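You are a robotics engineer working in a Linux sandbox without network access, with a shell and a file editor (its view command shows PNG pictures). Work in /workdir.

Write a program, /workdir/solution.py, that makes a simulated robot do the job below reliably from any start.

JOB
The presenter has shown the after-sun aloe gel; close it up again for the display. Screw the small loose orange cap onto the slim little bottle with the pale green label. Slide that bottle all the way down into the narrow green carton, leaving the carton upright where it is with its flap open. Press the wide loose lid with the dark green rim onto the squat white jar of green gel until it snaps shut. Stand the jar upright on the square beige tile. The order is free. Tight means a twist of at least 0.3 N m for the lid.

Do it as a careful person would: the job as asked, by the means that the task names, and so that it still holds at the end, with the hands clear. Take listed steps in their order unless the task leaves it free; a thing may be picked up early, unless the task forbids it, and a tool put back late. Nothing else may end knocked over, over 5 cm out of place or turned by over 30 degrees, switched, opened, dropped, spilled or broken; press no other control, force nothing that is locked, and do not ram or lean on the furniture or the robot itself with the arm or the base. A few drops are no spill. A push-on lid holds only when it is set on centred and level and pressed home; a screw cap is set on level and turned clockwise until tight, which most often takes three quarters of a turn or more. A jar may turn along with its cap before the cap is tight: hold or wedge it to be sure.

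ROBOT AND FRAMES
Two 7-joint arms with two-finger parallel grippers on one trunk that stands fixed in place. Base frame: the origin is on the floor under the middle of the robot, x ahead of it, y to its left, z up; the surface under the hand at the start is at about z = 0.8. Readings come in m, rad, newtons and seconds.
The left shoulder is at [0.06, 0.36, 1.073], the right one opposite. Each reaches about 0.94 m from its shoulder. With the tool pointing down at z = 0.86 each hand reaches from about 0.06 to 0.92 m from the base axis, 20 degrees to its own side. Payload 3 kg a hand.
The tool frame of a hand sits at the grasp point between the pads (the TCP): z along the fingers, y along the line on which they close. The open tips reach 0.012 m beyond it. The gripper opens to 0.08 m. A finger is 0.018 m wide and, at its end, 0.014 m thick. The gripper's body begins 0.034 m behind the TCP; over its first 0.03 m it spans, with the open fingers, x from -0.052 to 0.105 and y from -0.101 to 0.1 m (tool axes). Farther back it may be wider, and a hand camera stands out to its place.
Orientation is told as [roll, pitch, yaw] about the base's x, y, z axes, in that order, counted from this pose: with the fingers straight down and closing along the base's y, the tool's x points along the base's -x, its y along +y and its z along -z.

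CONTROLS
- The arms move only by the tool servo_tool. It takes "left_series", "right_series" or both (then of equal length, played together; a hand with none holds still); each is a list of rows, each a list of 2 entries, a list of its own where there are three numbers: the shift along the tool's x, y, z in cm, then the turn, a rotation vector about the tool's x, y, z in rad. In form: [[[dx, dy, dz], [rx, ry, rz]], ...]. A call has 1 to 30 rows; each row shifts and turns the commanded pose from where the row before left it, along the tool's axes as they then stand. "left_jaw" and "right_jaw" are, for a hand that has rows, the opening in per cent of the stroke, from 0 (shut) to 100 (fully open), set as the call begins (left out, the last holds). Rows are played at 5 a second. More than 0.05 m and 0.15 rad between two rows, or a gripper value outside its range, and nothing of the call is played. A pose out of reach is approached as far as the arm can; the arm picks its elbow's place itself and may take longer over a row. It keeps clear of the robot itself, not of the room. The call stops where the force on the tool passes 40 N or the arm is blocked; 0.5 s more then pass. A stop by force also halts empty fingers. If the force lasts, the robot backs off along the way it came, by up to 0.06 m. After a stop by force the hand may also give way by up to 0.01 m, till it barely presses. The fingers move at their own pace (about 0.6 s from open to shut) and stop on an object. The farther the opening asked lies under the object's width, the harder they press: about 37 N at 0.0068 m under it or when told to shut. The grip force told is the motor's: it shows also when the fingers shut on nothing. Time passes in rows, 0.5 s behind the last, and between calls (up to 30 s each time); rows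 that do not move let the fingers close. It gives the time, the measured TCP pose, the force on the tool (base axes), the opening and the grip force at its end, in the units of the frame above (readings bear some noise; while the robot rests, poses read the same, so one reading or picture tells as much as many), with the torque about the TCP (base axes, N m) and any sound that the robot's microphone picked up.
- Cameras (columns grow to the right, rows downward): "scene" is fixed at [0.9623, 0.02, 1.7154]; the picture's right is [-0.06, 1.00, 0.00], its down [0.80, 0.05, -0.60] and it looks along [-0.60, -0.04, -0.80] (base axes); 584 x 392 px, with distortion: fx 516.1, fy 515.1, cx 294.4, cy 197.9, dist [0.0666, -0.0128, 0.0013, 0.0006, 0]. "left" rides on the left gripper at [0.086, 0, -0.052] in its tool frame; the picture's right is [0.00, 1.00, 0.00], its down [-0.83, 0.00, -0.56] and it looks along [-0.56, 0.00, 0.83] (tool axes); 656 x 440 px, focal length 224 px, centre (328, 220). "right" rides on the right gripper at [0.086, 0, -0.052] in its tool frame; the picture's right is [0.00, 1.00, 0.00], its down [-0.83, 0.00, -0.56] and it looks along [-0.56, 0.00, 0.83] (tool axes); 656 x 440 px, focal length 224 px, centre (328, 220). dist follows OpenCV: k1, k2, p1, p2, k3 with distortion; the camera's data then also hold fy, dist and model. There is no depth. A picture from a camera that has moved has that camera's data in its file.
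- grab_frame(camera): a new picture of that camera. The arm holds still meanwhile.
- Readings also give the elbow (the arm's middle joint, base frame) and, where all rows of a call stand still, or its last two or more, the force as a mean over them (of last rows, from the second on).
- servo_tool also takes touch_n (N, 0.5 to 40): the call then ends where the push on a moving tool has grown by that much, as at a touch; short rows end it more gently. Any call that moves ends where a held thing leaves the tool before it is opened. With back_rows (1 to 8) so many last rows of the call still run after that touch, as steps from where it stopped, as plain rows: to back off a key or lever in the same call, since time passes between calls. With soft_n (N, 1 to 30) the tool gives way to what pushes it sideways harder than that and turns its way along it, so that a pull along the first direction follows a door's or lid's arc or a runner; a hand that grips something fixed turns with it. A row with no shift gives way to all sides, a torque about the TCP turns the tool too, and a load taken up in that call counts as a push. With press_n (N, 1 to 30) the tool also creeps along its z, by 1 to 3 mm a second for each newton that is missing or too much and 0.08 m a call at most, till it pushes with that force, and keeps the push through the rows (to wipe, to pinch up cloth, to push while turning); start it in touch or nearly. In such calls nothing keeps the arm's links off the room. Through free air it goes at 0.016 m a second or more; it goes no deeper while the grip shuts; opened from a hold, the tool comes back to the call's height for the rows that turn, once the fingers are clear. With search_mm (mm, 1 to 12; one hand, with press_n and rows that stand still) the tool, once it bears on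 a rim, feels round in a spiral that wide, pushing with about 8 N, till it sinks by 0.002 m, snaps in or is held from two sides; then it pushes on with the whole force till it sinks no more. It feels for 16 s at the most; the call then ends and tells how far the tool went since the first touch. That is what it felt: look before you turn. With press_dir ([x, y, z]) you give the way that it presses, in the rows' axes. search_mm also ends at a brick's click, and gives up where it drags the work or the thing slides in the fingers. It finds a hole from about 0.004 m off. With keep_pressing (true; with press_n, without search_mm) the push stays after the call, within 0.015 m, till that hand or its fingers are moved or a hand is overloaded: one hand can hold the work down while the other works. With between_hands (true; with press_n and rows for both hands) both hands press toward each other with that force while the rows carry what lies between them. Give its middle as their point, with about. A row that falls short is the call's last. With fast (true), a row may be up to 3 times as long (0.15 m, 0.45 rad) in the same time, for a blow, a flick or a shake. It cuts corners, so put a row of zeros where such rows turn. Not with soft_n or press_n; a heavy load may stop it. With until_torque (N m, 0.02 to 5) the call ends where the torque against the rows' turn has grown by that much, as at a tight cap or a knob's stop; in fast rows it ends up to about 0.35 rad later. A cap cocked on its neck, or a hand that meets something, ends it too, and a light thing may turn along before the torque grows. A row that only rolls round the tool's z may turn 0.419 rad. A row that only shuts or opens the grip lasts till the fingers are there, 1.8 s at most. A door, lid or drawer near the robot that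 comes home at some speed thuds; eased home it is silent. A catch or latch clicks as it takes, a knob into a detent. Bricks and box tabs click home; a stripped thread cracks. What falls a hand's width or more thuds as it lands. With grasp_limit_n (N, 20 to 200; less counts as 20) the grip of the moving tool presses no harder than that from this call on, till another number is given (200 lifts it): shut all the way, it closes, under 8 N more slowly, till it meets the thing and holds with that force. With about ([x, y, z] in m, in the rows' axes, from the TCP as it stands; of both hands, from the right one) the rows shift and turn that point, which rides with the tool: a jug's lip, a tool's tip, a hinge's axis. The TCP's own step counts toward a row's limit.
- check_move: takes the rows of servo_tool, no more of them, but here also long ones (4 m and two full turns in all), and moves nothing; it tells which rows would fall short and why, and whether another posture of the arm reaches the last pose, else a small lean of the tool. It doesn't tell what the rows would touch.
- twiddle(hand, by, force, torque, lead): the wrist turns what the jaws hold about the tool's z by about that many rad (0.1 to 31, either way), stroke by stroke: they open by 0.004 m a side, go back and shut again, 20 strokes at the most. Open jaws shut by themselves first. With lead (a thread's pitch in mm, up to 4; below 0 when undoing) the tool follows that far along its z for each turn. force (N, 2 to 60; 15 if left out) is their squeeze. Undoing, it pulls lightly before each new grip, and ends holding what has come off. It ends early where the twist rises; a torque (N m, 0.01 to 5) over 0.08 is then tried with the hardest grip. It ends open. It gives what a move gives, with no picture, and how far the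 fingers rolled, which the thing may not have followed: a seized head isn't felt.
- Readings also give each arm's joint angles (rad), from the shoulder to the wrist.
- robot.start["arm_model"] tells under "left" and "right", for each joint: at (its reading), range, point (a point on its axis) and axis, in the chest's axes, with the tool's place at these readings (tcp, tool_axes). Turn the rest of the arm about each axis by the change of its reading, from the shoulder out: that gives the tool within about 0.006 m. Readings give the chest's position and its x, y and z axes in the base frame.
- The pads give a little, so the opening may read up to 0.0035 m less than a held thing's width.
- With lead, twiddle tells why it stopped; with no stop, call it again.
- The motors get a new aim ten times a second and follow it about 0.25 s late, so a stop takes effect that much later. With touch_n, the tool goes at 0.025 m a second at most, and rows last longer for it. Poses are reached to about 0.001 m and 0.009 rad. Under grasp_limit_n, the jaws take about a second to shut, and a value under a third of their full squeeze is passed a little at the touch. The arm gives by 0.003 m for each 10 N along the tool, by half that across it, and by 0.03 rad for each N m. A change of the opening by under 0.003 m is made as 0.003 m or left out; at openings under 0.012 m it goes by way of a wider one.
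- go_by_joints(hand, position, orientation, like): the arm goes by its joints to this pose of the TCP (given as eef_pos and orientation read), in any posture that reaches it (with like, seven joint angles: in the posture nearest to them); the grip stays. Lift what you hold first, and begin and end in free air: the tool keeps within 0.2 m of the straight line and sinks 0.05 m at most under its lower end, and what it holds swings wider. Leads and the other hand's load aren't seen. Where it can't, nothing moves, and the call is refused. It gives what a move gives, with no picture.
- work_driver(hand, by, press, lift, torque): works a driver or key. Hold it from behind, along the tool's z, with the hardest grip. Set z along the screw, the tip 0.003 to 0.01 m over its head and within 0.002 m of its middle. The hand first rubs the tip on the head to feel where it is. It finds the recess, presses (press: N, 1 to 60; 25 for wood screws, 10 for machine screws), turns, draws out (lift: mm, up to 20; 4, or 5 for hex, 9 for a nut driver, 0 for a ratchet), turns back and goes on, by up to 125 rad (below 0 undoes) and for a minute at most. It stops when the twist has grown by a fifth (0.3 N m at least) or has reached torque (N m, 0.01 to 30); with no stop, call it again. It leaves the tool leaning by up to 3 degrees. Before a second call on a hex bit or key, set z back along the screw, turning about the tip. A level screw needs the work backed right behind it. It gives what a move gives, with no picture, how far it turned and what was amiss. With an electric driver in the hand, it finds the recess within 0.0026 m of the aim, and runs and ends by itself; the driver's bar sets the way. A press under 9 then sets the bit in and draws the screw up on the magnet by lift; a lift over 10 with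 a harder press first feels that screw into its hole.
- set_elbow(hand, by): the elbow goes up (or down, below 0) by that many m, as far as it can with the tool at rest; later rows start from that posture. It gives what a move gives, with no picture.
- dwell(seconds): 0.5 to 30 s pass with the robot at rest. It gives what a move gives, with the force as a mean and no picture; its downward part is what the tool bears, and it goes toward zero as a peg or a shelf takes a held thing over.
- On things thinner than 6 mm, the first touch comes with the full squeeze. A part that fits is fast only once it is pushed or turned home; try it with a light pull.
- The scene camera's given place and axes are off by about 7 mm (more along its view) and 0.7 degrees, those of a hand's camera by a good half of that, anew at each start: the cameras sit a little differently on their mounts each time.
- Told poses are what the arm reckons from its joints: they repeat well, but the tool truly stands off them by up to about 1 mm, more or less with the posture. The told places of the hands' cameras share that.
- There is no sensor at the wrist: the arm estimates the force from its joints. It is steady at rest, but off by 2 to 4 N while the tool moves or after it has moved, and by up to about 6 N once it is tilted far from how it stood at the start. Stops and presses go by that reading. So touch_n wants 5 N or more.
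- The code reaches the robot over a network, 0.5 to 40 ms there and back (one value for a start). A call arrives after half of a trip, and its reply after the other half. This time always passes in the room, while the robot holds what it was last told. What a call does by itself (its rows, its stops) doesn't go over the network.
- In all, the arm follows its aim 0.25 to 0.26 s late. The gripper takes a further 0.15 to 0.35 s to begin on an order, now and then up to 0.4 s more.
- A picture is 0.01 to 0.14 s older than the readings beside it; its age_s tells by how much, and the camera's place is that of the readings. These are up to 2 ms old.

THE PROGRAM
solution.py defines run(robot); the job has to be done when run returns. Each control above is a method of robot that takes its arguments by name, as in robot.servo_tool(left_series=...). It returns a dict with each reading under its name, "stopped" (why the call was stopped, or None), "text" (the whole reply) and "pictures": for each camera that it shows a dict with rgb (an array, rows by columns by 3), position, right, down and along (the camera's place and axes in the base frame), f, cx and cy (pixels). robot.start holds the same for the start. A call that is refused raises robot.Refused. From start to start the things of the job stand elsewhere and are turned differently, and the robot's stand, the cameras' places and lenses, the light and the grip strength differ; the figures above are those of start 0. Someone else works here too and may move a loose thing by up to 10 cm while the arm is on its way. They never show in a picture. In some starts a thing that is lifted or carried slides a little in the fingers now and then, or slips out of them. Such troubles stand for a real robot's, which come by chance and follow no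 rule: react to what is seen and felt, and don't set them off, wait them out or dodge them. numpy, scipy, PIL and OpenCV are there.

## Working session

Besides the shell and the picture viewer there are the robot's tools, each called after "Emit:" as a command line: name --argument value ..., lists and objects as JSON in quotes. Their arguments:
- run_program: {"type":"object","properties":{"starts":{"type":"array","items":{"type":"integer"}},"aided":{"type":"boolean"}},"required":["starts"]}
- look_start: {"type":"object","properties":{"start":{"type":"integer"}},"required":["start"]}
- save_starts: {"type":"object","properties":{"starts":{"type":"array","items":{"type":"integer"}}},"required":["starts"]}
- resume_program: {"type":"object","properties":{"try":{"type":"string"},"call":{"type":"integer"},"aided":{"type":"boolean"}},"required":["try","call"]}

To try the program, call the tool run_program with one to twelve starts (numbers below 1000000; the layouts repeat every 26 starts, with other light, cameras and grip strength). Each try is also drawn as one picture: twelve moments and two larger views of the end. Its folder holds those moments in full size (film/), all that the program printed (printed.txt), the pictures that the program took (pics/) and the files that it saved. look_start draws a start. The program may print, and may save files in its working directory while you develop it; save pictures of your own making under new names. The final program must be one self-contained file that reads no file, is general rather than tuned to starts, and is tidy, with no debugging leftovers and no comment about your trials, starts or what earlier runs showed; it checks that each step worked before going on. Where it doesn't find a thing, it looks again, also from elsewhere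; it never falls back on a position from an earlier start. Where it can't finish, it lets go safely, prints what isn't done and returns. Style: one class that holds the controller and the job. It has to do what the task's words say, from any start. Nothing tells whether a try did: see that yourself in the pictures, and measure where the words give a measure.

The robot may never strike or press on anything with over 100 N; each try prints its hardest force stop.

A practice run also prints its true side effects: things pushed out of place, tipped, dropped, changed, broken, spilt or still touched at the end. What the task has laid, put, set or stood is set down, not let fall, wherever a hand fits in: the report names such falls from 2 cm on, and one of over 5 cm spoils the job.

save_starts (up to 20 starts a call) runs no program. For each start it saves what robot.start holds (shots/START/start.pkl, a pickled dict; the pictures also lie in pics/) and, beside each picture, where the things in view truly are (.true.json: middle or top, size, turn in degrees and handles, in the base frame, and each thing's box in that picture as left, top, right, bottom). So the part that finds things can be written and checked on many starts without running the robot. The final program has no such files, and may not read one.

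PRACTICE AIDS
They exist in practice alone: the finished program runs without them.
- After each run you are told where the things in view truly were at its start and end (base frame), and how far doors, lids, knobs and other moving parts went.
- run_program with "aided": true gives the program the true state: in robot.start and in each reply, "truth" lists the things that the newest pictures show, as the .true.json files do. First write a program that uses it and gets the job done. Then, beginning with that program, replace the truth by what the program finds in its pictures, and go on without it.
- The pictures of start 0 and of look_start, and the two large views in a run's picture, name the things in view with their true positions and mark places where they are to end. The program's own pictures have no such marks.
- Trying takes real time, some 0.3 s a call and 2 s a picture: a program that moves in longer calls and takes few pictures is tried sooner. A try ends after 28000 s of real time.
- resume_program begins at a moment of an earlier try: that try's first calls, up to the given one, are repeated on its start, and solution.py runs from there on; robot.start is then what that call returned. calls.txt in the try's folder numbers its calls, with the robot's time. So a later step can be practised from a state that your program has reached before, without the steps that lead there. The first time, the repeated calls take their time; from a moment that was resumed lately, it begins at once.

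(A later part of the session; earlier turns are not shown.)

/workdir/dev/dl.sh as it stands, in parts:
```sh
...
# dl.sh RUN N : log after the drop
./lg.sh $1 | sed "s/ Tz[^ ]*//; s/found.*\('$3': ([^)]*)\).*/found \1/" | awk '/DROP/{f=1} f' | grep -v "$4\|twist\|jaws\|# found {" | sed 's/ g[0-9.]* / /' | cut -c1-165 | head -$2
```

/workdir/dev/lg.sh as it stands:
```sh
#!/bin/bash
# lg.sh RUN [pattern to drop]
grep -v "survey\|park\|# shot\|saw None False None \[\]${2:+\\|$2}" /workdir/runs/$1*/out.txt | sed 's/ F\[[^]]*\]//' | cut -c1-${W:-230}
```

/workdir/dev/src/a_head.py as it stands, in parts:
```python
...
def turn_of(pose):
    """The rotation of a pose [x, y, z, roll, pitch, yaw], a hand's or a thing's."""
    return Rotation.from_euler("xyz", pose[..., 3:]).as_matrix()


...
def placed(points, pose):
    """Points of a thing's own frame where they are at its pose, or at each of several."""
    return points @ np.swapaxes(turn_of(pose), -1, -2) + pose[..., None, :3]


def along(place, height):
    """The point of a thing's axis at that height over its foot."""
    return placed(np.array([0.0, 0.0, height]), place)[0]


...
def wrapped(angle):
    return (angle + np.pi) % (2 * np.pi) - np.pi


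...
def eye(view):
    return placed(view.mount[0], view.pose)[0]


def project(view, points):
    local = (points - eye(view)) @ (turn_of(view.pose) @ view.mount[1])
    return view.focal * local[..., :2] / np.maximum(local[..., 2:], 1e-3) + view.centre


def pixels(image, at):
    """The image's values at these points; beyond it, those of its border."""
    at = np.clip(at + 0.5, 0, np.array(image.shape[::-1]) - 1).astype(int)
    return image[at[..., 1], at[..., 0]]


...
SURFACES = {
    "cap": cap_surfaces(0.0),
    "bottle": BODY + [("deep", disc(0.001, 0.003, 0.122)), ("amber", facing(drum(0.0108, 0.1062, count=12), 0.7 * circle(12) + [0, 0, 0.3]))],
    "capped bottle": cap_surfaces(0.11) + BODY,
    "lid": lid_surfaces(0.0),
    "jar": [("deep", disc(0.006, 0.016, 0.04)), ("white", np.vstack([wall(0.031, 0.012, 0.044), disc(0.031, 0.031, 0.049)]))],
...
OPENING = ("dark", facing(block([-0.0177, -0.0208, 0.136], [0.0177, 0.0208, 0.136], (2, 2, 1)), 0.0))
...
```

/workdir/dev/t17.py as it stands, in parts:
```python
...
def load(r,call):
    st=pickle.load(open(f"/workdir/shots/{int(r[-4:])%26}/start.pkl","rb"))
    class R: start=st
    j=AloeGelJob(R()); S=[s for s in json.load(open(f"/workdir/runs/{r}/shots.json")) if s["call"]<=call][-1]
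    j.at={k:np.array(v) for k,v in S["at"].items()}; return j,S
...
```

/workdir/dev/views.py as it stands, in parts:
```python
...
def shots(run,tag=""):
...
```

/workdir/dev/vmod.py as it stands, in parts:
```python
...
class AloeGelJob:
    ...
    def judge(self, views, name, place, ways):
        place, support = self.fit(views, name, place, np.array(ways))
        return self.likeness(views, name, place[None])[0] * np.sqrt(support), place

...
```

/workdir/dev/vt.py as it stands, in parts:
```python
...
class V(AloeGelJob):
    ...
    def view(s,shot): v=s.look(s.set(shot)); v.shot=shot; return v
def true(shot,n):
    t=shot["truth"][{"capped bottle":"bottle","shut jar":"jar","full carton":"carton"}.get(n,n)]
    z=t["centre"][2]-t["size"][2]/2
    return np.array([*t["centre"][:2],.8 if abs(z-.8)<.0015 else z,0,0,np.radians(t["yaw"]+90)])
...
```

```bash
cd /workdir/dev && W=230 ./lg.sh 023_start2011 "twist\|jaws" | sed "s/ Tz[^ ]*//; s/ g[0-9.]* / /" | awk '/box_bottle/{f=1} f' | head -60
```

```text
99 t158 pack_bottle/box_bottle l [0.4868,0.2204,1.0728][0.016,-0.035,-0.527] o0.0227    bottle[0.484,0.223,1.005]y-152t0 cap[0.484,0.222,1.062]y-78t0
100 t159 box_bottle/touch l [0.4869,0.2199,1.0644][0.016,-0.035,-0.527] o0.0227  TOUCH  bottle[0.484,0.222,0.997]y-152t1 cap[0.484,0.222,1.053]y-78t0
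  # SETBACK RuntimeError: the bottle caught on the carton
101 t161 let_go l [0.4869,0.22,1.1141][0.016,-0.035,-0.527] o0.0227    bottle[0.484,0.222,1.047]y-152t0 cap[0.484,0.222,1.103]y-78t0
  # held capped bottle 0.88 [-0.0079 -0.0017 -0.1289 -0.0152  0.037   0.    ] [0.2, -0.1, -1.0]
103 t165 put/travel l [0.419,0.0198,0.9592][0.0,-0.036,-0.848] o0.0227    bottle[0.416,0.022,0.892]y-170t0 cap[0.416,0.023,0.948]y-96t0
104 t167 put/touch l [0.4197,0.0196,0.9284][0.0,-0.037,-0.847] o0.0227  TOUCH  bottle[0.417,0.022,0.861]y-170t0 cap[0.417,0.022,0.918]y-96t0
106 t169 let_go/put l [0.4181,0.0204,0.9789][0.0,-0.039,-0.847] o0.0437    cap[0.416,0.022,0.917]y-96t0
  # found {'carton': (0.87, [-0.2, -0.6, 0.0], 0.0), 'capped bottle': (0.87, [0.3, -0.5, 0.0], 0.0), 'jar': (0.95, [0.6, -0.9, -0.5], 0.0), 'lid': (0.94, [0.1, -0.7, 0.0], 0.0), 'tile': (0.86, [2.7, 0.3, 0.0], 0.0)} missing [] 169
122 t203 approach/travel r [0.6068,0.0659,0.9882][-0.003,-0.452,2.07] o0.0801    
  # saw jar True (0.95, [-0.3, 0.1, -0.5]) []
124 t206 approach/travel r [0.5783,0.1151,0.8743][-0.003,-0.452,2.07] o0.0801    
  # saw jar False (0.23, [-0.3, 0.1, -0.5]) []
126 t210 approach/travel r [0.5696,0.1305,0.9989][-0.007,-0.001,0.873] o0.0801    
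  # saw jar True (0.96, [0.2, 0.2, -0.5]) []
128 t215 approach/travel r [0.5782,0.1144,0.8745][0.005,-0.45,2.073] o0.0801    
129 t216 bring/pick r [0.5743,0.1235,0.8552][0.005,-0.45,2.073] o0.0801    
130 t217 pick/touch r [0.5706,0.1308,0.8389][-0.002,-0.456,2.075] o0.0801    
132 t220 bring/pick r [0.5756,0.1207,0.8605][-0.007,-0.45,2.079] o0.063    jar[0.576,0.121,0.846]y96t0
133 t221 bring/pick r [0.5829,0.1068,0.8923][0.005,-0.45,2.072] o0.063    jar[0.583,0.107,0.878]y96t0
  # held jar 0.0 [-0.0173  0.     -0.0349  0.      0.45    0.    ] [0.0, -0.6, -0.2]
135 t223 put/travel r [0.6006,0.0603,0.8694][0.002,-0.452,1.796] o0.063    jar[0.601,0.06,0.855]y80t0
136 t226 put/touch r [0.6002,0.0607,0.8387][-0.003,-0.449,1.792] o0.063  TOUCH  jar[0.6,0.061,0.825]y80t0
138 t228 bring/put r [0.6048,0.0395,0.8833][-0.002,-0.449,1.791] o0.0801    
140 t234 approach/travel r [0.5998,-0.0409,1.0001][0.003,0.0,-0.951] o0.0801    
  # saw lid True (0.99, [0.5, -0.9, 0.0]) []
142 t236 approach/travel r [0.6002,-0.0405,0.8544][0.002,-0.002,-0.948] o0.0801    
  # saw lid True (0.99, [0.2, -0.4, 0.0]) []
144 t237 take/pick r [0.6001,-0.0404,0.8322][0.002,-0.002,-0.948] o0.0801    
145 t239 pick/touch r [0.6001,-0.0404,0.8135][-0.004,0.005,-0.949] o0.0801    
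147 t241 take/pick r [0.6001,-0.0407,0.8388][-0.002,0.007,-0.95] o0.0703    lid[0.6,-0.04,0.83]y-90t0
148 t242 take/pick r [0.6003,-0.0401,0.874][-0.002,-0.005,-0.949] o0.0703    lid[0.6,-0.04,0.865]y-90t1
  # held lid 0.99 [-0.      0.0001 -0.0135  0.0019 -0.0093  0.    ] [0.3, -0.1, 0.5]
150 t244 approach/travel r [0.6007,-0.0083,0.9272][-0.002,-0.002,-0.8] o0.0703    lid[0.6,-0.008,0.919]y-81t0
151 t246 approach/travel r [0.6002,0.0535,0.9268][-0.004,0.0,-0.503] o0.0762    lid[0.6,0.016,0.831]y-51t52
  # DROP lid
152 t247 approach/travel r [0.6002,0.0535,0.9269][-0.004,0.0,-0.503] o0.0801    
153 t249 approach/travel r [0.6002,0.0535,0.9268][-0.004,0.0,-0.503] o0.0    
  # SETBACK RuntimeError: the lid slipped out of the right hand
  # found {'carton': (0.9, [0.1, -0.7, 0.0], 0.0), 'capped bottle': (0.89, [0.5, -0.6, 0.0], 0.0), 'jar': (0.77, [0.6, -1.2, -0.5], 0.0), 'lid': (0.55, [8.4, 10.1, -26.0], 0.0), 'tile': (0.85, [2.7, 0.3, 0.0], 0.0)} missing [] 167
169 t290 approach/travel l [0.4166,0.0202,0.9993][-0.003,-0.005,-0.674] o0.0437    
  # saw capped bottle True (0.89, [-0.1, 0.2, 0.0]) []
171 t291 approach/travel l [0.4162,0.0218,0.964][-0.004,-0.004,-0.672] o0.0437    
  # saw capped bottle True (0.92, [-0.5, 0.4, 0.0]) []
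173 t293 take/pick l [0.4156,0.0222,0.9418][0.005,0.001,-0.672] o0.0437    
174 t294 pick/touch l [0.4164,0.0223,0.9236][-0.004,-0.002,-0.672] o0.0437    
176 t297 take/pick l [0.4156,0.0229,0.9483][-0.004,-0.002,-0.672] o0.0227    bottle[0.416,0.023,0.886]y-170t0 cap[0.416,0.023,0.942]y-96t0
177 t298 take/pick l [0.4154,0.0224,0.9842][-0.004,-0.002,-0.672] o0.0227    bottle[0.415,0.022,0.921]y-170t0 cap[0.415,0.022,0.978]y-96t0
  # held capped bottle 0.87 [ 0.000e+00 -1.000e-04 -1.243e-01 -1.400e-03  3.100e-03  0.000e+00] [0.5, 0.0, -0.1]
180 t301 approach/travel l [0.4916,0.2167,1.1153][0.0,0.002,-0.028] o0.0227    bottle[0.491,0.217,1.053]y-133t0 cap[0.492,0.217,1.109]y-59t0
  # held capped bottle 0.79 [-0.0002 -0.0003 -0.1239 -0.0028  0.0016  0.    ] [0.4, -0.4, -0.6]
  # saw carton True (0.97, [-0.4, -0.3, 0.0]) []
182 t303 pack_bottle/box_bottle l [0.4914,0.2171,1.0681][0.009,-0.002,-0.028] o0.0227    bottle[0.491,0.218,1.005]y-133t1 cap[0.492,0.217,1.062]y-59t1
183 t308 box_bottle/touch l [0.4919,0.2178,0.9504][0.002,0.0,-0.028] o0.0227    bottle[0.492,0.218,0.888]y-133t0 cap[0.492,0.218,0.944]y-59t0
188 t322 approach/travel r [0.6013,0.0599,0.9997][0.002,-0.004,0.218] o0.0798    
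  # saw jar True (0.79, [0.6, -1.2, -0.5]) []
190 t324 approach/travel r [0.6004,0.0598,0.8752][0.002,0.0,0.225] o0.0798    
  # saw jar True (0.77, [-0.3, -0.6, -0.5]) []
192 t326 bring/pick r [0.599,0.0606,0.8535][-0.002,0.0,0.225] o0.0801    jar[0.6,0.066,0.825]y83t0 lid[0.602,0.021,0.831]y-51t52
193 t327 pick/touch r [0.6001,0.0601,0.8502][-0.007,-0.003,0.225] o0.0798  TOUCH  jar[0.6,0.066,0.825]y84t0 lid[0.603,0.023,0.832]y-52t53
```

View /workdir/runs/023_start2011/film.png

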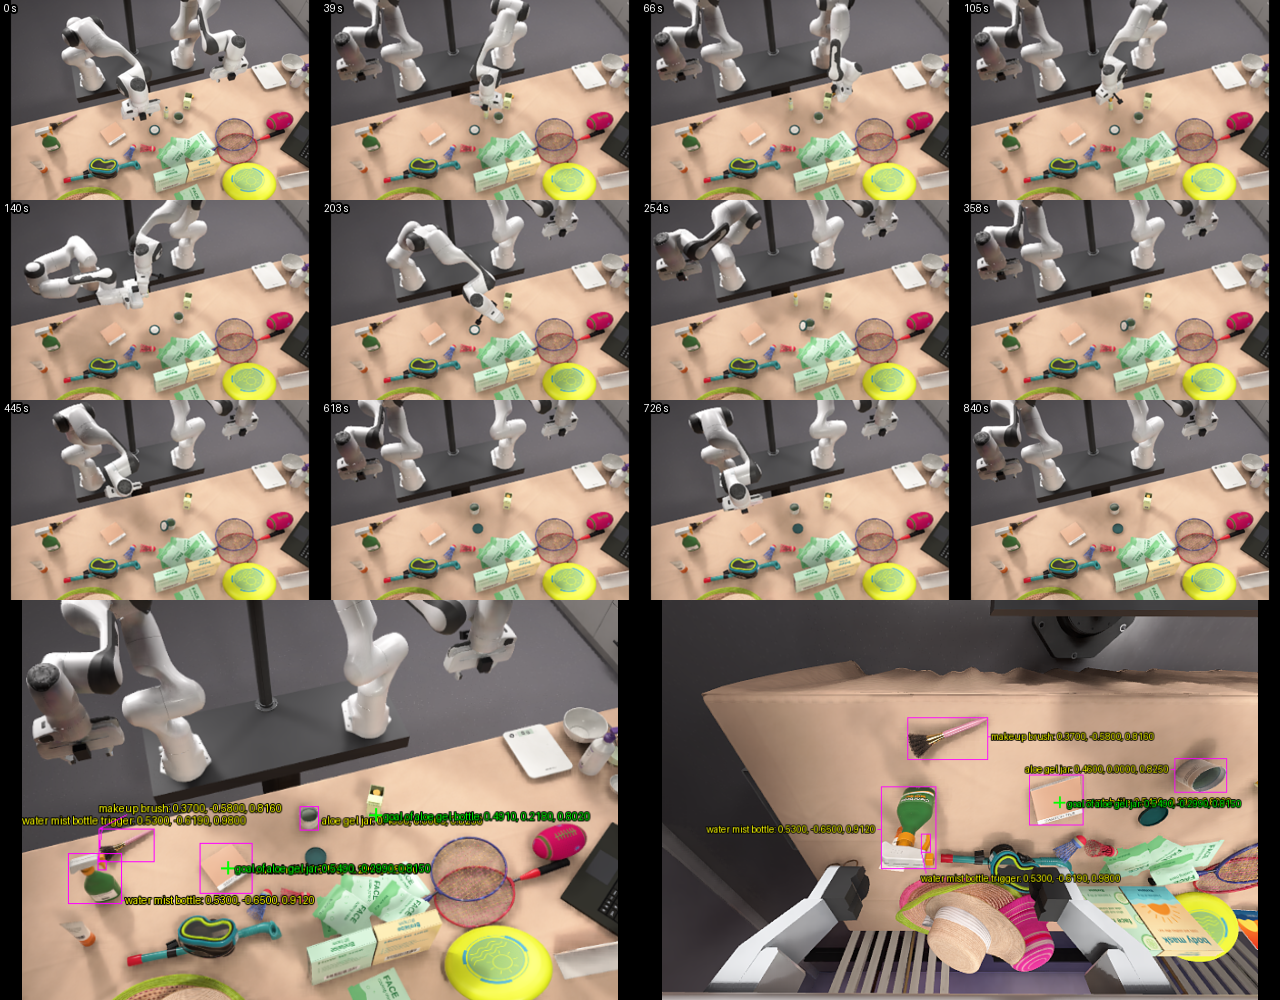

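```bash
cd /workdir/dev && grep -n "" ../runs/023_start2011/out.txt | sed "s/ Tz[^ ]*//; s/ g[0-9.]* / /" | awk '/twist/{f=1} f' | grep -v twist | head -24 | cut -c1-220; python - <<'E'
import json
S=json.load(open('/workdir/runs/023_start2011/shots.json'))
for i,s in enumerate(S[:22]):
    t=s['truth'].get('carton'); print(i,s['call'],s['tag'],t and t['centre'], s['at'].get('carton'))
E
```

```text
108:89 t141 tighten_cap/jaws l [0.4494,-0.0516,1.1034][0.002,-0.002,-1.864] F[-0.2,0.6,1.3] o0.0437    bottle[0.45,-0.045,1.042]y132t2 cap[0.449,-0.047,1.098]y-154t2
109:90 t142 pack_bottle/tighten_cap l [0.4496,-0.0512,1.1088][0.002,-0.002,-1.864] F[-1.1,1.5,0.8] o0.0437    
110:91 t143 tighten_cap/jaws l [0.4492,-0.0511,1.1087][0.0,0.0,-1.862] F[-2.1,1.2,0.3] o0.0227    bottle[0.45,-0.046,1.042]y132t2 cap[0.45,-0.048,1.098]y-154t2
111:92 t144 tighten_cap/jaws r [0.4499,-0.0505,1.0292][0.033,-1.449,1.534] F[-0.1,-0.9,-2.9] o0.0801 ('E',[0.2449,-0.6259,1.1112],[1.92,-1.44,-1.6,2.7,0.12,0.09,-1.67])   bottle[0.45,-0.046,1.041]y132t2
112:93 t146 pack_bottle/tighten_cap r [0.4494,-0.2001,1.1799][-0.016,-1.442,1.587] F[-1.2,-1.1,-3.1] o0.0801 ('E',[0.0781,-0.675,1.156],[1.38,-1.4,-1.2,2.68,0.18,0.64,-1.39])   bottle[0.451,-0.046,1.041]y132t2
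113:94 t151 tighten_cap/park r [0.3299,-0.5598,1.1993][0.005,0.005,0.002] F[-0.2,-0.2,0.1] o0.0801    
114:95 t154 approach/travel l [0.4909,0.2173,1.1154][0.0,0.002,-1.389] F[-0.5,0.7,-1.3] o0.0227    bottle[0.489,0.223,1.048]y159t2 cap[0.49,0.221,1.104]y-127t2
115:  # shot 17 approach/observe
116:  # held capped bottle 0.8 [-0.0076 -0.0015 -0.1292 -0.0124  0.0383  0.    ] [0.2, -0.6, -0.9]
117:  # saw carton True (0.59, [-0.2, 0.2, 0.0]) []
118:97 t156 approach/travel l [0.4913,0.2182,1.1146][-0.002,0.002,-0.534] F[0.2,1.0,0.4] o0.0227    bottle[0.486,0.221,1.047]y-152t2 cap[0.488,0.22,1.104]y-78t2
119:  # shot 18 approach/observe
120:  # held capped bottle 0.87 [-0.0077 -0.0017 -0.1289 -0.0146  0.0361  0.    ] [-0.0, -0.7, -0.3]
121:  # saw carton True (0.54, [-6.9, 3.8, 0.0]) []
122:99 t158 pack_bottle/box_bottle l [0.4868,0.2204,1.0728][0.016,-0.035,-0.527] F[-0.3,0.4,0.5] o0.0227    bottle[0.484,0.223,1.005]y-152t0 cap[0.484,0.222,1.062]y-78t0
123:100 t159 box_bottle/touch l [0.4869,0.2199,1.0644][0.016,-0.035,-0.527] F[-0.4,1.1,0.9] o0.0227  TOUCH  bottle[0.484,0.222,0.997]y-152t1 cap[0.484,0.222,1.053]y-78t0
124:  # SETBACK RuntimeError: the bottle caught on the carton
125:101 t161 let_go l [0.4869,0.22,1.1141][0.016,-0.035,-0.527] F[-0.2,0.1,-1.4] o0.0227    bottle[0.484,0.222,1.047]y-152t0 cap[0.484,0.222,1.103]y-78t0
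126:  # shot 19 let_go/observe
127:  # held capped bottle 0.88 [-0.0079 -0.0017 -0.1289 -0.0152  0.037   0.    ] [0.2, -0.1, -1.0]
128:  # saw None False None []
129:103 t165 put/travel l [0.419,0.0198,0.9592][0.0,-0.036,-0.848] F[-0.1,1.0,1.2] o0.0227    bottle[0.416,0.022,0.892]y-170t0 cap[0.416,0.023,0.948]y-96t0
130:104 t167 put/touch l [0.4197,0.0196,0.9284][0.0,-0.037,-0.847] F[0.5,-0.9,0.7] o0.0227  TOUCH  bottle[0.417,0.022,0.861]y-170t0 cap[0.417,0.022,0.918]y-96t0
131:105 t168 release/jaws l [0.419,0.0198,0.9284][0.0,-0.037,-0.847] F[-0.1,0.1,0.5] o0.0437    bottle[0.416,0.022,0.861]y-170t0 cap[0.416,0.022,0.918]y-96t0
0 5 survey [0.491, 0.218, 0.868] None
1 7 survey [0.491, 0.218, 0.868] None
2 11 survey [0.491, 0.218, 0.868] None
3 13 survey [0.491, 0.218, 0.868] None
4 17 approach/observe [0.491, 0.218, 0.868] [0.49093368934177095, 0.2172918046454304, 0.8, 0.0, 0.0, -1.8883836532618965]
5 19 approach/observe [0.491, 0.218, 0.868] [0.49093368934177095, 0.2172918046454304, 0.8, 0.0, 0.0, -1.8883836532618965]
6 25 pick/observe [0.491, 0.218, 0.868] [0.49093368934177095, 0.2172918046454304, 0.8, 0.0, 0.0, -1.8883836532618965]
7 32 approach/observe [0.491, 0.218, 0.868] [0.49093368934177095, 0.2172918046454304, 0.8, 0.0, 0.0, -1.8883836532618965]
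8 34 approach/observe [0.491, 0.218, 0.868] [0.49093368934177095, 0.2172918046454304, 0.8, 0.0, 0.0, -1.8883836532618965]
9 40 pick/observe [0.491, 0.218, 0.868] [0.49093368934177095, 0.2172918046454304, 0.8, 0.0, 0.0, -1.8883836532618965]
10 47 approach/observe [0.491, 0.218, 0.868] [0.49093368934177095, 0.2172918046454304, 0.8, 0.0, 0.0, -1.8883836532618965]
11 49 approach/observe [0.491, 0.218, 0.868] [0.49093368934177095, 0.2172918046454304, 0.8, 0.0, 0.0, -1.8883836532618965]
12 55 pick/observe [0.491, 0.218, 0.868] [0.49093368934177095, 0.2172918046454304, 0.8, 0.0, 0.0, -1.8883836532618965]
13 58 approach/observe [0.491, 0.218, 0.868] [0.49093368934177095, 0.2172918046454304, 0.8, 0.0, 0.0, -1.8883836532618965]
14 67 screw_cap_on/check_whole [0.491, 0.218, 0.868] [0.49093368934177095, 0.2172918046454304, 0.8, 0.0, 0.0, -1.8883836532618965]
15 68 screw_cap_on/observe [0.491, 0.218, 0.868] [0.49093368934177095, 0.2172918046454304, 0.8, 0.0, 0.0, -1.8883836532618965]
16 71 tighten_cap/observe [0.491, 0.218, 0.868] [0.49093368934177095, 0.2172918046454304, 0.8, 0.0, 0.0, -1.8883836532618965]
17 96 approach/observe [0.491, 0.218, 0.868] [0.49093368934177095, 0.2172918046454304, 0.8, 0.0, 0.0, -1.8883836532618965]
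18 98 approach/observe [0.491, 0.218, 0.868] [0.49082142190619654, 0.218192073376306, 0.8, 0.0, 0.0, -0.5308284968198613]
19 102 let_go/observe [0.491, 0.218, 0.868] [0.48409397766431483, 0.22180740709151353, 0.8, 0.0, 0.0, -0.5220342938308561]
20 111 survey [0.491, 0.218, 0.868] [0.48409397766431483, 0.22180740709151353, 0.8, 0.0, 0.0, -0.5220342938308561]
21 113 survey [0.491, 0.218, 0.868] [0.48409397766431483, 0.22180740709151353, 0.8, 0.0, 0.0, -0.5220342938308561]
```

```bash
cd /workdir/dev && cat draw.py vmod.py vt.py | head -120; ls ../runs/023_start2011/pics | head -40
```

```text
from sim import *
def draw(at,clutter,marks=(),title=""):
    im=np.full((330,450,3),255,np.uint8); px=lambda p:(int(225-p[1]*400),int(400-p[0]*400))
    for p in clutter: cv2.circle(im,px(p),2,(170,170,170),-1)
    col={"cap":(0,140,255),"lid":(90,90,0),"jar":(0,160,0),"bottle":(200,0,200),"tile":(120,170,220),"carton":(0,0,200)}
    for n,p in at.items():
        for s in SOLIDS[n]: cv2.polylines(im,[cv2.convexHull(np.array([px(q) for q in placed(s,p)]))],True,col[n.split()[-1]],2)
    for m in marks: cv2.drawMarker(im,px(m),(255,0,0),cv2.MARKER_CROSS,12,2)
    cv2.putText(im,title,(5,320),0,.6,(0,0,0),1); return cv2.copyMakeBorder(im,1,1,1,1,0)
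if __name__=="__main__":
    ims=[]
    for L in eval(sys.argv[1]):
        j,ok,t=one(L,0,0,0); ims.append(draw(*SC[L],[eval(e[3:]) for e in j.ev if e.startswith("put")],f"{L} "+" ".join(e for e in j.ev if ":" in e)))
    cv2.imwrite("v/a.png",np.vstack([np.hstack(ims[i:i+3]) for i in range(0,len(ims),3)]))
from contextlib import suppress
from itertools import combinations
from types import SimpleNamespace

import cv2
import numpy as np
from scipy.ndimage import binary_opening, map_coordinates
from scipy.optimize import least_squares
from scipy.spatial.transform import Rotation

HANDS = ("left", "right")
OTHER = {"left": "right", "right": "left"}
SIDE = {"left": 1.0, "right": -1.0}
DOWN = np.diag([-1.0, 1.0, -1.0])
STILL = [[0.0, 0.0, 0.0], [0.0, 0.0, 0.0]]
STROKE = 0.08
TIP = 0.012
TABLE = 0.8
HIGH = 1.12
TIGHT = 0.33

# Radius and height of the round things.
ROUND = {"cap": (0.012, 0.016), "bottle": (0.015, 0.122), "capped bottle": (0.015, 0.126),
         "lid": (0.036, 0.0095), "jar": (0.032, 0.049), "shut jar": (0.036, 0.053)}
# Height of the TCP over the thing's foot, the width gripped there and the opening to come with.
GRIP = {"cap": (0.0142, 0.024, 0.044), "bottle": (0.121, 0.0175, 0.044),
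        "capped bottle": (0.124, 0.024, 0.044), "lid": (0.0142, 0.072, 0.08),
        "jar": (0.035, 0.064, 0.08), "shut jar": (0.05, 0.072, 0.08)}
# The body and the top of a thing that has been closed, and the height of the top's foot.
CLOSED = {"capped bottle": ("bottle", "cap", 0.11), "shut jar": ("jar", "lid", 0.044)}
PARTS = {"capped bottle": ("cap",), "shut jar": ("lid",), "full carton": ("bottle", "cap")}
CARTON = (0.020, 0.023, 0.136)
TILE = (0.06, 0.012)
LEANS = (-0.45, -0.3, -0.15, 0.15, 0.3)
STEEP = (0.8,)
END_TO_END = (0.008, 0.016)
# The hand and the wrist without the fingers: low and high corners of boxes in the tool frame.
HAND_BOXES = [[-0.026, -0.104, -0.125, 0.026, 0.104, -0.034],
              [-0.053, -0.018, -0.088, 0.0, 0.018, -0.048],
              [0.0, -0.016, -0.105, 0.108, 0.016, -0.05],
              [-0.047, -0.047, -0.31, 0.047, 0.047, -0.11],
              [-0.03, -0.097, -0.168, 0.03, 0.097, -0.11]]

# A hand camera's place and axes as built, in the hand's frame (the base's axes when it points down).
MOUNT = (DOWN @ [0.0864, 0.0, -0.0521], DOWN @ [[0, -0.8269, -0.5623], [1, 0, 0], [0, -0.5623, 0.8269]])
# Ranges of log(red / green), log(blue / green) and log(green), each less the cloth's.
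COLOURS = {"cloth": ((-0.03, 0.03), (-0.03, 0.03), (-0.9, 0.6)),
           "beige": ((0.06, 0.14), (-0.12, -0.02), (-0.7, 0.5)),
           "orange": ((0.0, 0.35), (-1.5, -0.38), (-1.1, 0.6)),
           "amber": ((-0.07, 0.35), (-1.5, -0.14), (-1.1, 0.8)),
           "teal": ((-1.2, -0.28), (0.03, 0.35), (-2.5, -0.3)),
           "white": ((-0.24, -0.07), (0.0, 0.2), (-0.7, 0.7)),
           "pale": ((-0.27, -0.1), (-0.3, -0.08), (-0.8, 0.7)),
           "deep": ((-0.5, -0.14), (-0.4, 0.1), (-3.0, -0.35))}
COLOUR_SLACK = (0.025, 0.03, 0.15)
SURE = 0.5


def turn_of(pose):
    """The rotation of a pose [x, y, z, roll, pitch, yaw], a hand's or a thing's."""
    return Rotation.from_euler("xyz", pose[..., 3:]).as_matrix()


def axes(pose):
    """The tool's axes, as columns."""
    return turn_of(pose) @ DOWN


def placed(points, pose):
    """Points of a thing's own frame where they are at its pose, or at each of several."""
    return points @ np.swapaxes(turn_of(pose), -1, -2) + pose[..., None, :3]


def along(place, height):
    """The point of a thing's axis at that height over its foot."""
    return placed(np.array([0.0, 0.0, height]), place)[0]


def lies(place):
    """Whether a thing at that place is on its side."""
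    return 0 < place[4] < np.pi


def lowest(name, place):
    return placed(SOLIDS[name][0], place)[:, 2].min()


def best_of(matches):
    """The match with the highest score."""
    return max(matches, key=lambda match: match[0])


def wrapped(angle):
    return (angle + np.pi) % (2 * np.pi) - np.pi


def raised(pose, by):
    return pose + np.array([0.0, 0.0, by, 0.0, 0.0, 0.0])


def backed(pose, by):
    """The pose drawn back along the fingers."""
    return pose - np.r_[by * axes(pose)[:, 2], 0.0, 0.0, 0.0]


def way_out(pose, height):
000_left.json
000_left.png
000_right.json
000_right.png
000_scene.json
000_scene.png
006_left.json
006_left.png
009_left.json
009_left.png
014_right.json
014_right.png
016_right.json
016_right.png
022_left.json
022_left.png
024_left.json
024_left.png
031_left.json
031_left.png
040_left.json
040_left.png
043_left.json
043_left.png
050_left.json
050_left.png
059_left.json
059_left.png
061_left.json
061_left.png
068_left.json
068_left.png
072_left.json
072_left.png
083_left.json
083_left.png
084_left.json
084_left.png
088_left.json
088_left.png
```

```bash
cd /workdir/dev && cat vt.py; cat t5.py | head -60; cat sim.py
```

```text
import sys, glob, time, numpy as np, cv2, os
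from views import *
src="".join(open("src/"+f).read() for f in ("a_head.py","b_motion.py","c_vision.py","d_job.py"))
if not os.path.exists("vmod.py") or open("vmod.py").read()!=src: open("vmod.py","w").write(src)
import vmod; from vmod import *
class Fake:
    def __init__(s): s.start={h+k:[0,0,0] for h in HANDS for k in("_eef_pos","_orientation")}
    def grab_frame(s,camera): return {"pictures":{camera:s.pic}}
class V(AloeGelJob):
    def __init__(s): s.P={h:np.zeros(6) for h in HANDS}; s.O={}; super().__init__(Fake())
    def pose(s,h): return s.P[h].copy()
    def opening(s,h): return s.O[h]
    def set(s,shot): s.robot.pic=shot["pic"]; h=shot["cam"]; s.P[h]=np.array(shot["pose"]); s.O[h]=shot["opening"] or 0.08; return h
    def view(s,shot): v=s.look(s.set(shot)); v.shot=shot; return v
def true(shot,n):
    t=shot["truth"][{"capped bottle":"bottle","shut jar":"jar","full carton":"carton"}.get(n,n)]
    z=t["centre"][2]-t["size"][2]/2
    return np.array([*t["centre"][:2],.8 if abs(z-.8)<.0015 else z,0,0,np.radians(t["yaw"]+90)])
RUNS=sorted(glob.glob("/workdir/runs/009*")+glob.glob("/workdir/runs/010*"))
def setup(r):
    A=shots(r); j=V(); return j,A,[j.view(s) for s in A if s["tag"]=="survey"][:4]
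from vt import *
class W(V):
    sc={}
    def search(s,views,name,rest,reach):
        a,p=super().search(views,name,rest,reach); s.sc[name]=max(s.sc.get(name,0),round(float(a),2)); return a,p
for r in RUNS:
    A=[s for s in shots(r) if s["tag"]=="survey"]
    j=W(); j.begun={"shut jar","full carton","capped bottle"}
    vs=[j.view(s) for s in A[:4]]; j.sc={}
    m=j.find_things(vs)
    print(r[-4:],m,[round(float(np.linalg.norm(1e3*(p-true(A[3],n))[:3])),1) for n,p in j.at.items()],list(j.sc.values()))
print(list(j.sc))
from vt import *
import pickle, io, contextlib, collections, traceback
SC=pickle.load(open("scenes.pkl","rb"))
class Sim(AloeGelJob):
    """Ideal world, for finding dead ends in the planning."""
    def __init__(s,L,seed,slip,shift):
        st=pickle.load(open(f"/workdir/shots/{L}/start.pkl","rb"))
        class R:
            start=st; Refused=KeyboardInterrupt
        s.P={h:np.array(st[h+"_eef_pos"]+st[h+"_orientation"]) for h in HANDS}; s.O={h:.08 for h in HANDS}
        super().__init__(R()); s.rng=np.random.default_rng(seed); s.slip=slip; s.ev=[]; s.picks=0
        s.at={k:v.copy() for k,v in SC[L][0].items()}; s.clutter=SC[L][1]; s.lost={}; s.nslip=0
        if shift:
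            for _ in range(200):
                n=s.rng.choice(["cap","lid","jar","bottle","tile","carton"]); a=s.rng.uniform(0,7); p=s.at[n]+s.rng.uniform(.04,.1)*np.array([np.cos(a),np.sin(a),0,0,0,0])
                if s.bare(n,p,.02): s.at[n]=p; s.ev.append(f"moved {n}"); break
    def bare(s,n,p,gap):
        pts=np.vstack([s.obstacles((n,)),s.clutter]); me=np.vstack([placed(x,p) for x in SOLIDS[n]])
        return np.linalg.norm(pts[:,None,:2]-me[None,::3,:2],axis=2).min()>gap and p[0]>.29
    def pose(s,h): return s.P[h].copy()
    def opening(s,h): return s.O[h]
    def glide(s,h,*goals,**o):
        for g in goals: s.aim[h]=s.P[h]=np.array(g,float)
    def jaws(s,h,gap): s.gap[h]=gap; s.O[h]=gap if gap else getattr(s,"w",.03)
    def check_loads(s): pass
    def touch(s,h,goal,force=6,step=0):
        who=sys._getframe(1).f_code.co_name
        s.glide(h,raised(goal,.015 if who=="put" else 0)); return who=="put"
    def set_on(s,h,seat,depth): s.glide(h,seat); s.heard="snap"
    def twist(s,h): pass
    def park(s,h): s.glide(h,np.array([0.33,0.56*SIDE[h],1.2,0,0,0]))
    def survey(s):
        for h in HANDS: s.park(h)
        s.at.update(s.lost); s.lost={}
    def observe(s,h,w=None): return True
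    def check_whole(s,h,p): pass
    def study_cap(s): pass
    def pick(s,h,n,hold=None):
        s.w=(hold or GRIP[n])[1]-.001; s.picks+=1; s.ev.append(f"{h[0]}:{n}"); super().pick(h,n,hold); s.w=.03
    def put(s,h,place):
        n=s.load[h][0]; super().put(h,place); p=s.at[n]; s.ev.append(f"put{np.round(p[:2],2).tolist()}")
        if p[4]:
            pitch=np.pi/2 if abs(abs(p[4])-np.pi/2)<.8 else np.pi
            if p[4]<0: p[5]+=np.pi
            s.at[n]=np.r_[p[:2],.8+(ROUND[n][0] if pitch<2 else ROUND[n][1]),0,pitch,p[5]]
    def travel(s,h,goal):
        a=s.aim[h]; super().travel(h,goal)
        if s.load[h] and s.nslip<2 and s.rng.random()<s.slip:
            n=s.load[h][0]
            for _ in range(50):
                xy=(a+s.rng.uniform(.1,1)*(goal-a))[:2]+s.rng.normal(size=2)*.02
                s.upset=True; p=s.stands(n,[*xy,.8],s.rng.uniform(-3,3)); p=p[s.rng.integers(len(p))] if s.rng.random()<.6 else p[0]
                if s.bare(n,p,.006):
                    s.lost[n]=p; s.load[h]=None; s.nslip+=1; s.ev.append(f"SLIP{np.round(p[[0,1,4,5]],2).tolist()}"); raise RuntimeError("slip")
    def let_go(s,h):
        if h=="left":
            m=traceback.format_exc().strip().splitlines()[-1].split(": ",1)[1]
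            if m!="slip": s.ev.append("!"+m)
        super().let_go(h)
def one(L,seed,slip,shift):
    j=Sim(L,seed,slip,shift); t=time.time()
    with contextlib.redirect_stdout(io.StringIO()): j.work()
    return j,j.bottle_is_packed() and j.jar_is_stood(),time.time()-t
if __name__=="__main__":
    slip,shift,seeds=float(sys.argv[1]),int(sys.argv[2]),eval(sys.argv[3]); n=bad=0
    for seed in seeds:
        for L in sorted(SC):
            j,ok,t=one(L,seed*100+L,slip,shift); n+=1; bad+=not ok
            if not ok or len(sys.argv)>4 or any(e[0]=="!" for e in j.ev): print(L,seed,"OK" if ok else "FAIL",f"{t:.0f}s",j.picks," ".join(j.ev)[:420],flush=True)
    print(bad,"of",n)
```

```bash
cd /workdir/dev && cat views.py && cat > t21.py <<'E'
from vt import *
r="/workdir/runs/023_start2011"; A=shots(r); j=V()
for s in A[:4]: j.view(s)
ims=[]
for k in (0,1,17,18):
    s=A[k]; v=j.view(s); im=np.ascontiguousarray(s["pic"]["rgb"][...,::-1]).copy()
    p=true(s,"carton"); c=project(v,along(p,.136)[None])[0].astype(int)
    im=cv2.resize(im,None,fx=4,fy=4,interpolation=cv2.INTER_CUBIC)
    for pl,col in ((p,(0,0,255)),(np.array(A[k+1]["at"].get("carton",A[4]["at"]["carton"])),(255,0,0))):
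        q=project(v,placed(OPENING[1][:,:3],pl)); cv2.polylines(im,[cv2.convexHull(((q+.5)*4).astype(np.int32))],True,col,1)
    im=cv2.copyMakeBorder(im,300,300,300,300,0); ims.append(im[c[1]*4:c[1]*4+600,c[0]*4:c[0]*4+600])
cv2.imwrite("v/a.png",np.vstack([np.hstack(ims[:2]),np.hstack(ims[2:])]))
E
python t21.py
```

```text
import sys, json, cv2, glob, numpy as np
from mont import mont
def pic(path):
    p=json.load(open(path[:-4]+".json"))
    for k in ("position","right","down","along"): p[k]=np.array(p[k])
    p["rgb"]=cv2.imread(path)[:,:,::-1].copy()
    return p
def shots(run,tag=""):
    out=[]; files=sorted(f for f in glob.glob(run+"/pics/*.png") if not f.split("/")[-1].startswith("000"))
    S=json.load(open(run+"/shots.json"))
    assert len(S)==len(files),(run,len(S),len(files))
    for s,f in zip(S,files):
        if s["tag"].startswith(tag):
            s["pic"]=pic(f); s["run"]=run; s["file"]=f; out.append(s)
    return out
```

View /workdir/dev/v/a.png

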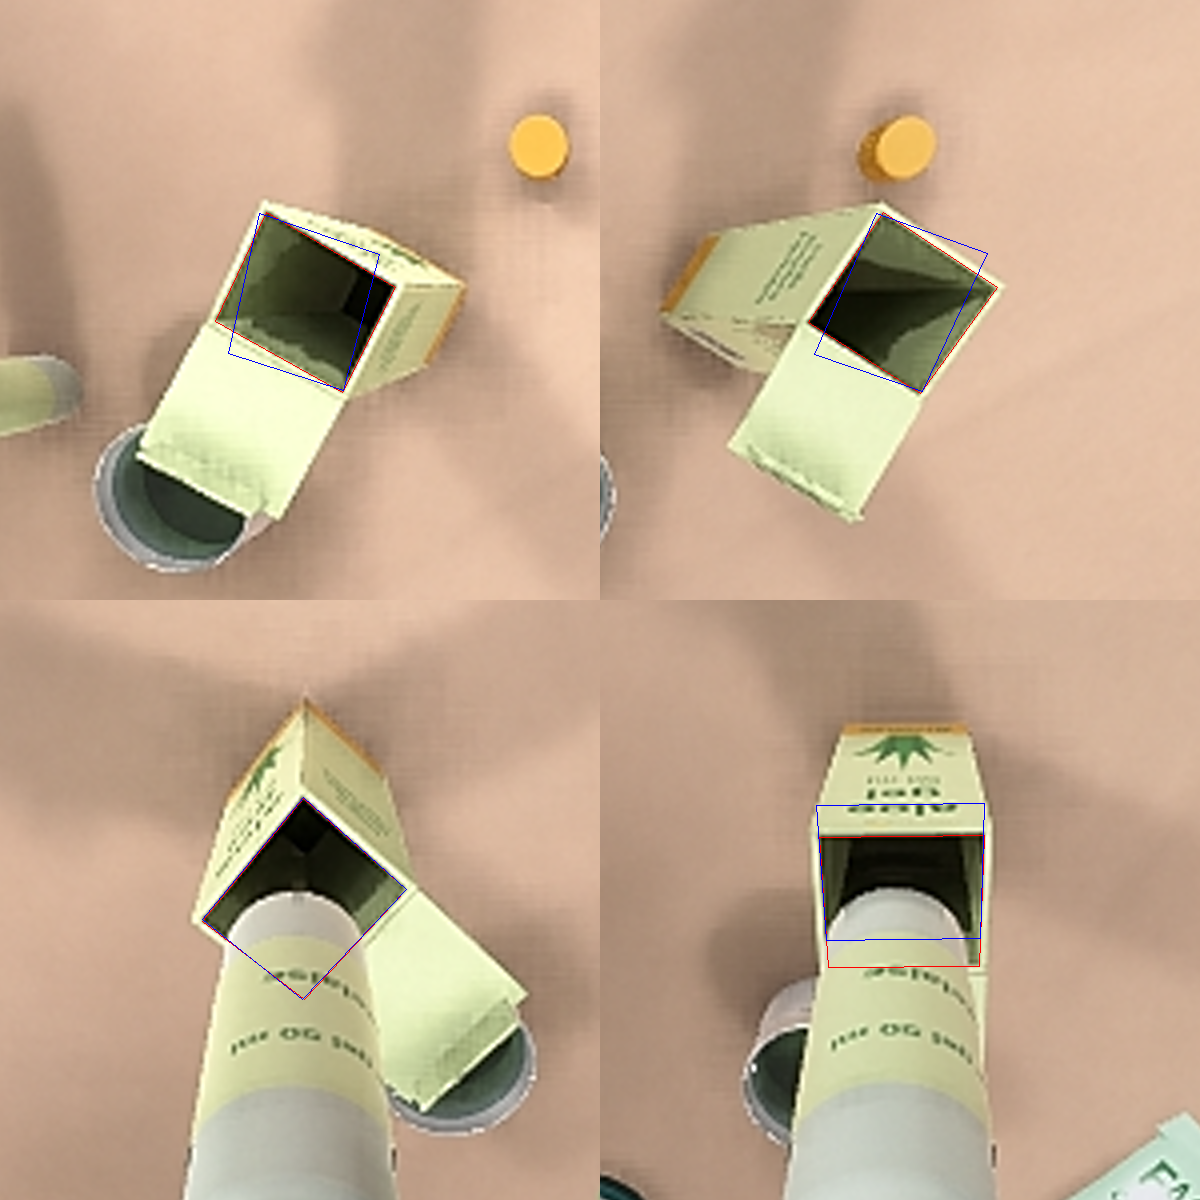

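```bash
cd /workdir/dev && cat > t22.py <<'E'
from vt import *
# carton: scores at the true place, per run
for r in sorted(glob.glob("/workdir/runs/0[12][0-9]*")):
    try: A=shots(r)
    except Exception as e: continue
    if len(A)<5 or A[0]["tag"]!="survey" or "carton" not in A[3]["truth"]: continue
    j=V(); vs=[j.view(s) for s in A[:4]]; p=true(A[3],"carton")
    out=[]
    for v in vs[:2]:
        parts=[]
        for colour,surf in SURFACES["carton"]:
            ray=(eye(v)-p[:3])@turn_of(p)-surf[:,:3]; w=np.maximum((ray*surf[:,3:]).sum(1)/np.linalg.norm(ray,axis=1)-.1,0); at=project(v,placed(surf[:,:3],p)); w=w*pixels(v.free,at)
            parts.append(round(float((w*pixels(v.colour[colour],at)).sum()/(w.sum()+1e-9)),2))
        rgb=v.shot["pic"]["rgb"]; fl=np.median(np.stack([pixels(rgb[...,c],at) for c in range(3)],1),0).astype(int)
        out.append((parts,fl.tolist()))
    at=next((s["at"]["carton"] for s in A if "carton" in s["at"]),None)
    print(r[-13:],round(j.judge(vs,"carton",p,np.diag([0.004, 0.004, 0, 0, 0, 0.1])[[0,1,5]])[0],2),at and round(np.degrees(wrapped(at[5]-p[5]))),out[0],out[1])
E
python t22.py
```

```text
Traceback (most recent call last):
  File "/workdir/dev/t22.py", line 16, in <module>
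    at=next((s["at"]["carton"] for s in A if "carton" in s["at"]),None)
  File "/workdir/dev/t22.py", line 16, in <genexpr>
    at=next((s["at"]["carton"] for s in A if "carton" in s["at"]),None)
                                                         ~^^^^^^
KeyError: 'at'
```

```bash
cd /workdir/dev && sed -i 's/if "carton" in s\["at"\])/if "carton" in s.get("at",{}))/' t22.py && python t22.py
```

```text
010_start1052 0.95 None ([0.0, 0.0, 0.0, 0.0], [146, 111, 84]) ([0.94, 1.0, 0.9, 1.0], [220, 225, 168])
010_start1053 0.91 None ([0.0, 0.0, 0.83, 0.0], [168, 165, 114]) ([1.0, 1.0, 0.89, 1.0], [212, 219, 160])
010_start1054 0.84 None ([0.97, 1.0, 1.0, 1.0], [211, 223, 173]) ([0.94, 0.99, 0.92, 1.0], [189, 199, 154])
010_start1055 0.8 None ([1.0, 1.0, 1.0, 1.0], [184, 193, 143]) ([1.0, 1.0, 1.0, 1.0], [161, 169, 124])
010_start1056 0.93 None ([1.0, 1.0, 0.92, 1.0], [163, 177, 136]) ([1.0, 1.0, 0.76, 0.99], [131, 142, 108])
010_start1057 0.94 None ([0.99, 1.0, 0.88, 1.0], [199, 206, 151]) ([0.98, 0.99, 0.95, 1.0], [189, 195, 143])
010_start1058 0.91 None ([0.94, 1.0, 0.94, 1.0], [180, 189, 145]) ([1.0, 1.0, 0.87, 1.0], [175, 184, 141])
010_start1059 0.79 None ([1.0, 0.87, 0.9, 0.95], [198, 191, 145]) ([1.0, 1.0, 0.89, 1.0], [181, 187, 139])
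010_start1060 0.92 None ([1.0, 1.0, 0.89, 1.0], [215, 222, 165]) ([0.96, 1.0, 1.0, 1.0], [209, 216, 159])
010_start1061 0.99 None ([0.0, 0.0, 0.97, 0.0], [71, 69, 73]) ([1.0, 1.0, 1.0, 1.0], [187, 195, 148])
011_start1058 0.88 -1 ([1.0, 1.0, 0.94, 1.0], [177, 185, 141]) ([1.0, 1.0, 0.84, 1.0], [187, 199, 151])
011_start1062 0.93 0 ([1.0, 1.0, 0.87, 1.0], [198, 204, 155]) ([1.0, 0.99, 0.0, 1.0], [198, 205, 155])
013_start2001 0.94 0 ([0.94, 0.83, 0.85, 1.0], [183, 185, 137]) ([0.96, 0.97, 0.86, 1.0], [125, 127, 92])
014_start2001 0.94 0 ([0.99, 0.84, 0.88, 1.0], [181, 183, 135]) ([0.99, 1.0, 0.83, 1.0], [154, 156, 115])
015_start2001 0.9 0 ([0.98, 0.97, 0.88, 1.0], [192, 193, 143]) ([1.0, 1.0, 0.85, 1.0], [140, 140, 103])
016_start2002 0.89 0 ([0.0, 0.0, 0.96, 0.0], [155, 149, 141]) ([0.99, 1.0, 0.93, 1.0], [225, 234, 178])
016_start2003 0.97 0 ([1.0, 1.0, 0.91, 1.0], [197, 210, 166]) ([1.0, 1.0, 1.0, 1.0], [213, 227, 180])
016_start2004 0.87 0 ([1.0, 0.9, 0.96, 0.99], [204, 216, 168]) ([0.81, 0.68, 0.96, 0.98], [232, 247, 193])
016_start2005 0.76 -1 ([0.0, 0.0, 0.0, 0.0], [65, 62, 64]) ([1.0, 1.0, 0.87, 0.0], [249, 254, 204])
017_start2006 0.9 0 ([0.0, 0.0, 0.86, 0.0], [182, 179, 124]) ([0.78, 1.0, 0.8, 1.0], [249, 252, 189])
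017_start2007 0.9 -1 ([0.0, 0.0, 0.88, 0.0], [89, 87, 56]) ([1.0, 1.0, 0.89, 1.0], [145, 153, 113])
017_start2008 0.91 0 ([0.98, 1.0, 0.93, 1.0], [153, 158, 118]) ([0.96, 0.98, 0.0, 1.0], [156, 161, 120])
018_start2010 0.88 0 ([1.0, 1.0, 0.9, 1.0], [165, 184, 142]) ([1.0, 1.0, 1.0, 1.0], [178, 198, 154])
018_start2011 0.82 0 ([0.99, 1.0, 0.83, 0.51], [249, 254, 212]) ([0.95, 0.97, 0.97, 0.82], [224, 231, 188])
018_start2012 0.85 0 ([1.0, 1.0, 0.94, 1.0], [203, 214, 161]) ([0.97, 0.99, 0.94, 1.0], [223, 233, 175])
018_start2013 0.83 0 ([1.0, 1.0, 0.97, 1.0], [207, 215, 161]) ([0.95, 1.0, 1.0, 1.0], [200, 208, 154])
018_start2014 0.89 0 ([0.0, 0.0, 0.0, 0.0], [173, 139, 119]) ([0.99, 1.0, 0.84, 0.0], [219, 221, 172])
018_start2015 0.96 0 ([0.0, 0.0, 0.85, 0.0], [155, 167, 120]) ([1.0, 1.0, 0.89, 1.0], [209, 234, 182])
018_start2016 0.85 0 ([0.96, 1.0, 1.0, 1.0], [211, 218, 162]) ([0.88, 0.91, 0.93, 1.0], [167, 173, 128])
018_start2017 0.76 0 ([1.0, 0.92, 0.73, 0.87], [167, 170, 125]) ([0.99, 1.0, 0.77, 1.0], [129, 134, 99])
020_start2011 0.82 0 ([1.0, 1.0, 0.82, 0.52], [248, 254, 211]) ([0.89, 0.96, 0.99, 0.86], [233, 241, 195])
020_start2013 0.82 0 ([0.99, 1.0, 0.94, 1.0], [207, 215, 161]) ([0.94, 0.99, 1.0, 1.0], [200, 208, 155])
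020_start2014 0.82 0 ([0.0, 0.0, 0.0, 0.0], [173, 139, 119]) ([0.98, 1.0, 0.81, 0.0], [220, 221, 171])
020_start2015 0.97 0 ([0.0, 0.0, 0.85, 0.0], [151, 163, 118]) ([1.0, 1.0, 0.89, 1.0], [210, 234, 181])
020_start2018 0.74 -1 ([0.94, 1.0, 0.96, 1.0], [216, 226, 169]) ([1.0, 1.0, 0.92, 0.97], [166, 173, 128])
020_start2019 0.92 0 ([1.0, 1.0, 0.78, 1.0], [239, 246, 182]) ([0.99, 1.0, 0.78, 0.99], [239, 245, 182])
020_start2020 0.89 0 ([0.96, 1.0, 0.94, 1.0], [203, 211, 156]) ([1.0, 1.0, 0.95, 1.0], [189, 196, 146])
020_start2021 0.82 0 ([1.0, 1.0, 0.9, 1.0], [182, 195, 149]) ([1.0, 1.0, 1.0, 1.0], [189, 202, 153])
020_start2022 0.87 0 ([1.0, 1.0, 0.91, 0.65], [254, 255, 205]) ([1.0, 0.91, 1.0, 1.0], [230, 238, 182])
020_start2023 0.77 0 ([0.0, 0.0, 0.59, 0.0], [60, 57, 60]) ([0.96, 0.81, 0.81, 1.0], [191, 204, 154])
020_start2024 0.83 0 ([1.0, 1.0, 0.89, 1.0], [181, 190, 143]) ([1.0, 1.0, 0.0, 1.0], [190, 199, 150])
020_start2025 0.94 1 ([1.0, 1.0, 1.0, 0.94], [173, 184, 138]) ([1.0, 1.0, 1.0, 1.0], [191, 204, 152])
021_start2010 0.9 0 ([1.0, 1.0, 0.9, 1.0], [164, 183, 142]) ([1.0, 1.0, 1.0, 1.0], [171, 189, 148])
021_start2011 0.82 0 ([1.0, 1.0, 0.84, 0.53], [249, 254, 211]) ([0.91, 0.9, 0.99, 0.86], [233, 242, 195])
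021_start2013 0.86 0 ([1.0, 1.0, 0.95, 1.0], [207, 215, 160]) ([1.0, 1.0, 1.0, 1.0], [223, 232, 174])
021_start2015 0.97 0 ([0.0, 0.0, 0.84, 0.0], [156, 167, 121]) ([1.0, 1.0, 0.9, 1.0], [204, 229, 179])
021_start2019 0.93 0 ([1.0, 1.0, 0.74, 1.0], [239, 247, 183]) ([0.97, 1.0, 0.86, 0.99], [244, 251, 187])
021_start2021 0.79 0 ([1.0, 1.0, 0.9, 1.0], [184, 197, 149]) ([1.0, 0.95, 1.0, 1.0], [184, 197, 151])
022_start2001 0.88 0 ([0.94, 0.81, 0.84, 1.0], [201, 203, 151]) ([0.94, 1.0, 0.84, 1.0], [161, 164, 120])
023_start2010 0.88 0 ([1.0, 1.0, 0.9, 1.0], [165, 183, 142]) ([1.0, 1.0, 1.0, 1.0], [169, 189, 147])
023_start2011 0.8 -78 ([1.0, 1.0, 0.85, 0.55], [249, 254, 211]) ([0.92, 0.9, 0.98, 0.84], [234, 243, 197])
023_start2013 0.82 0 ([1.0, 1.0, 0.95, 1.0], [208, 215, 160]) ([0.99, 1.0, 1.0, 1.0], [198, 207, 155])
023_start2016 0.9 0 ([0.98, 1.0, 0.99, 1.0], [211, 219, 165]) ([0.88, 0.95, 0.88, 1.0], [172, 178, 132])
023_start2018 0.73 -1 ([0.95, 1.0, 0.95, 1.0], [212, 223, 165]) ([1.0, 1.0, 0.92, 0.95], [165, 173, 127])
023_start2020 0.9 0 ([0.95, 1.0, 0.94, 1.0], [202, 210, 157]) ([1.0, 1.0, 0.9, 1.0], [190, 197, 147])
```

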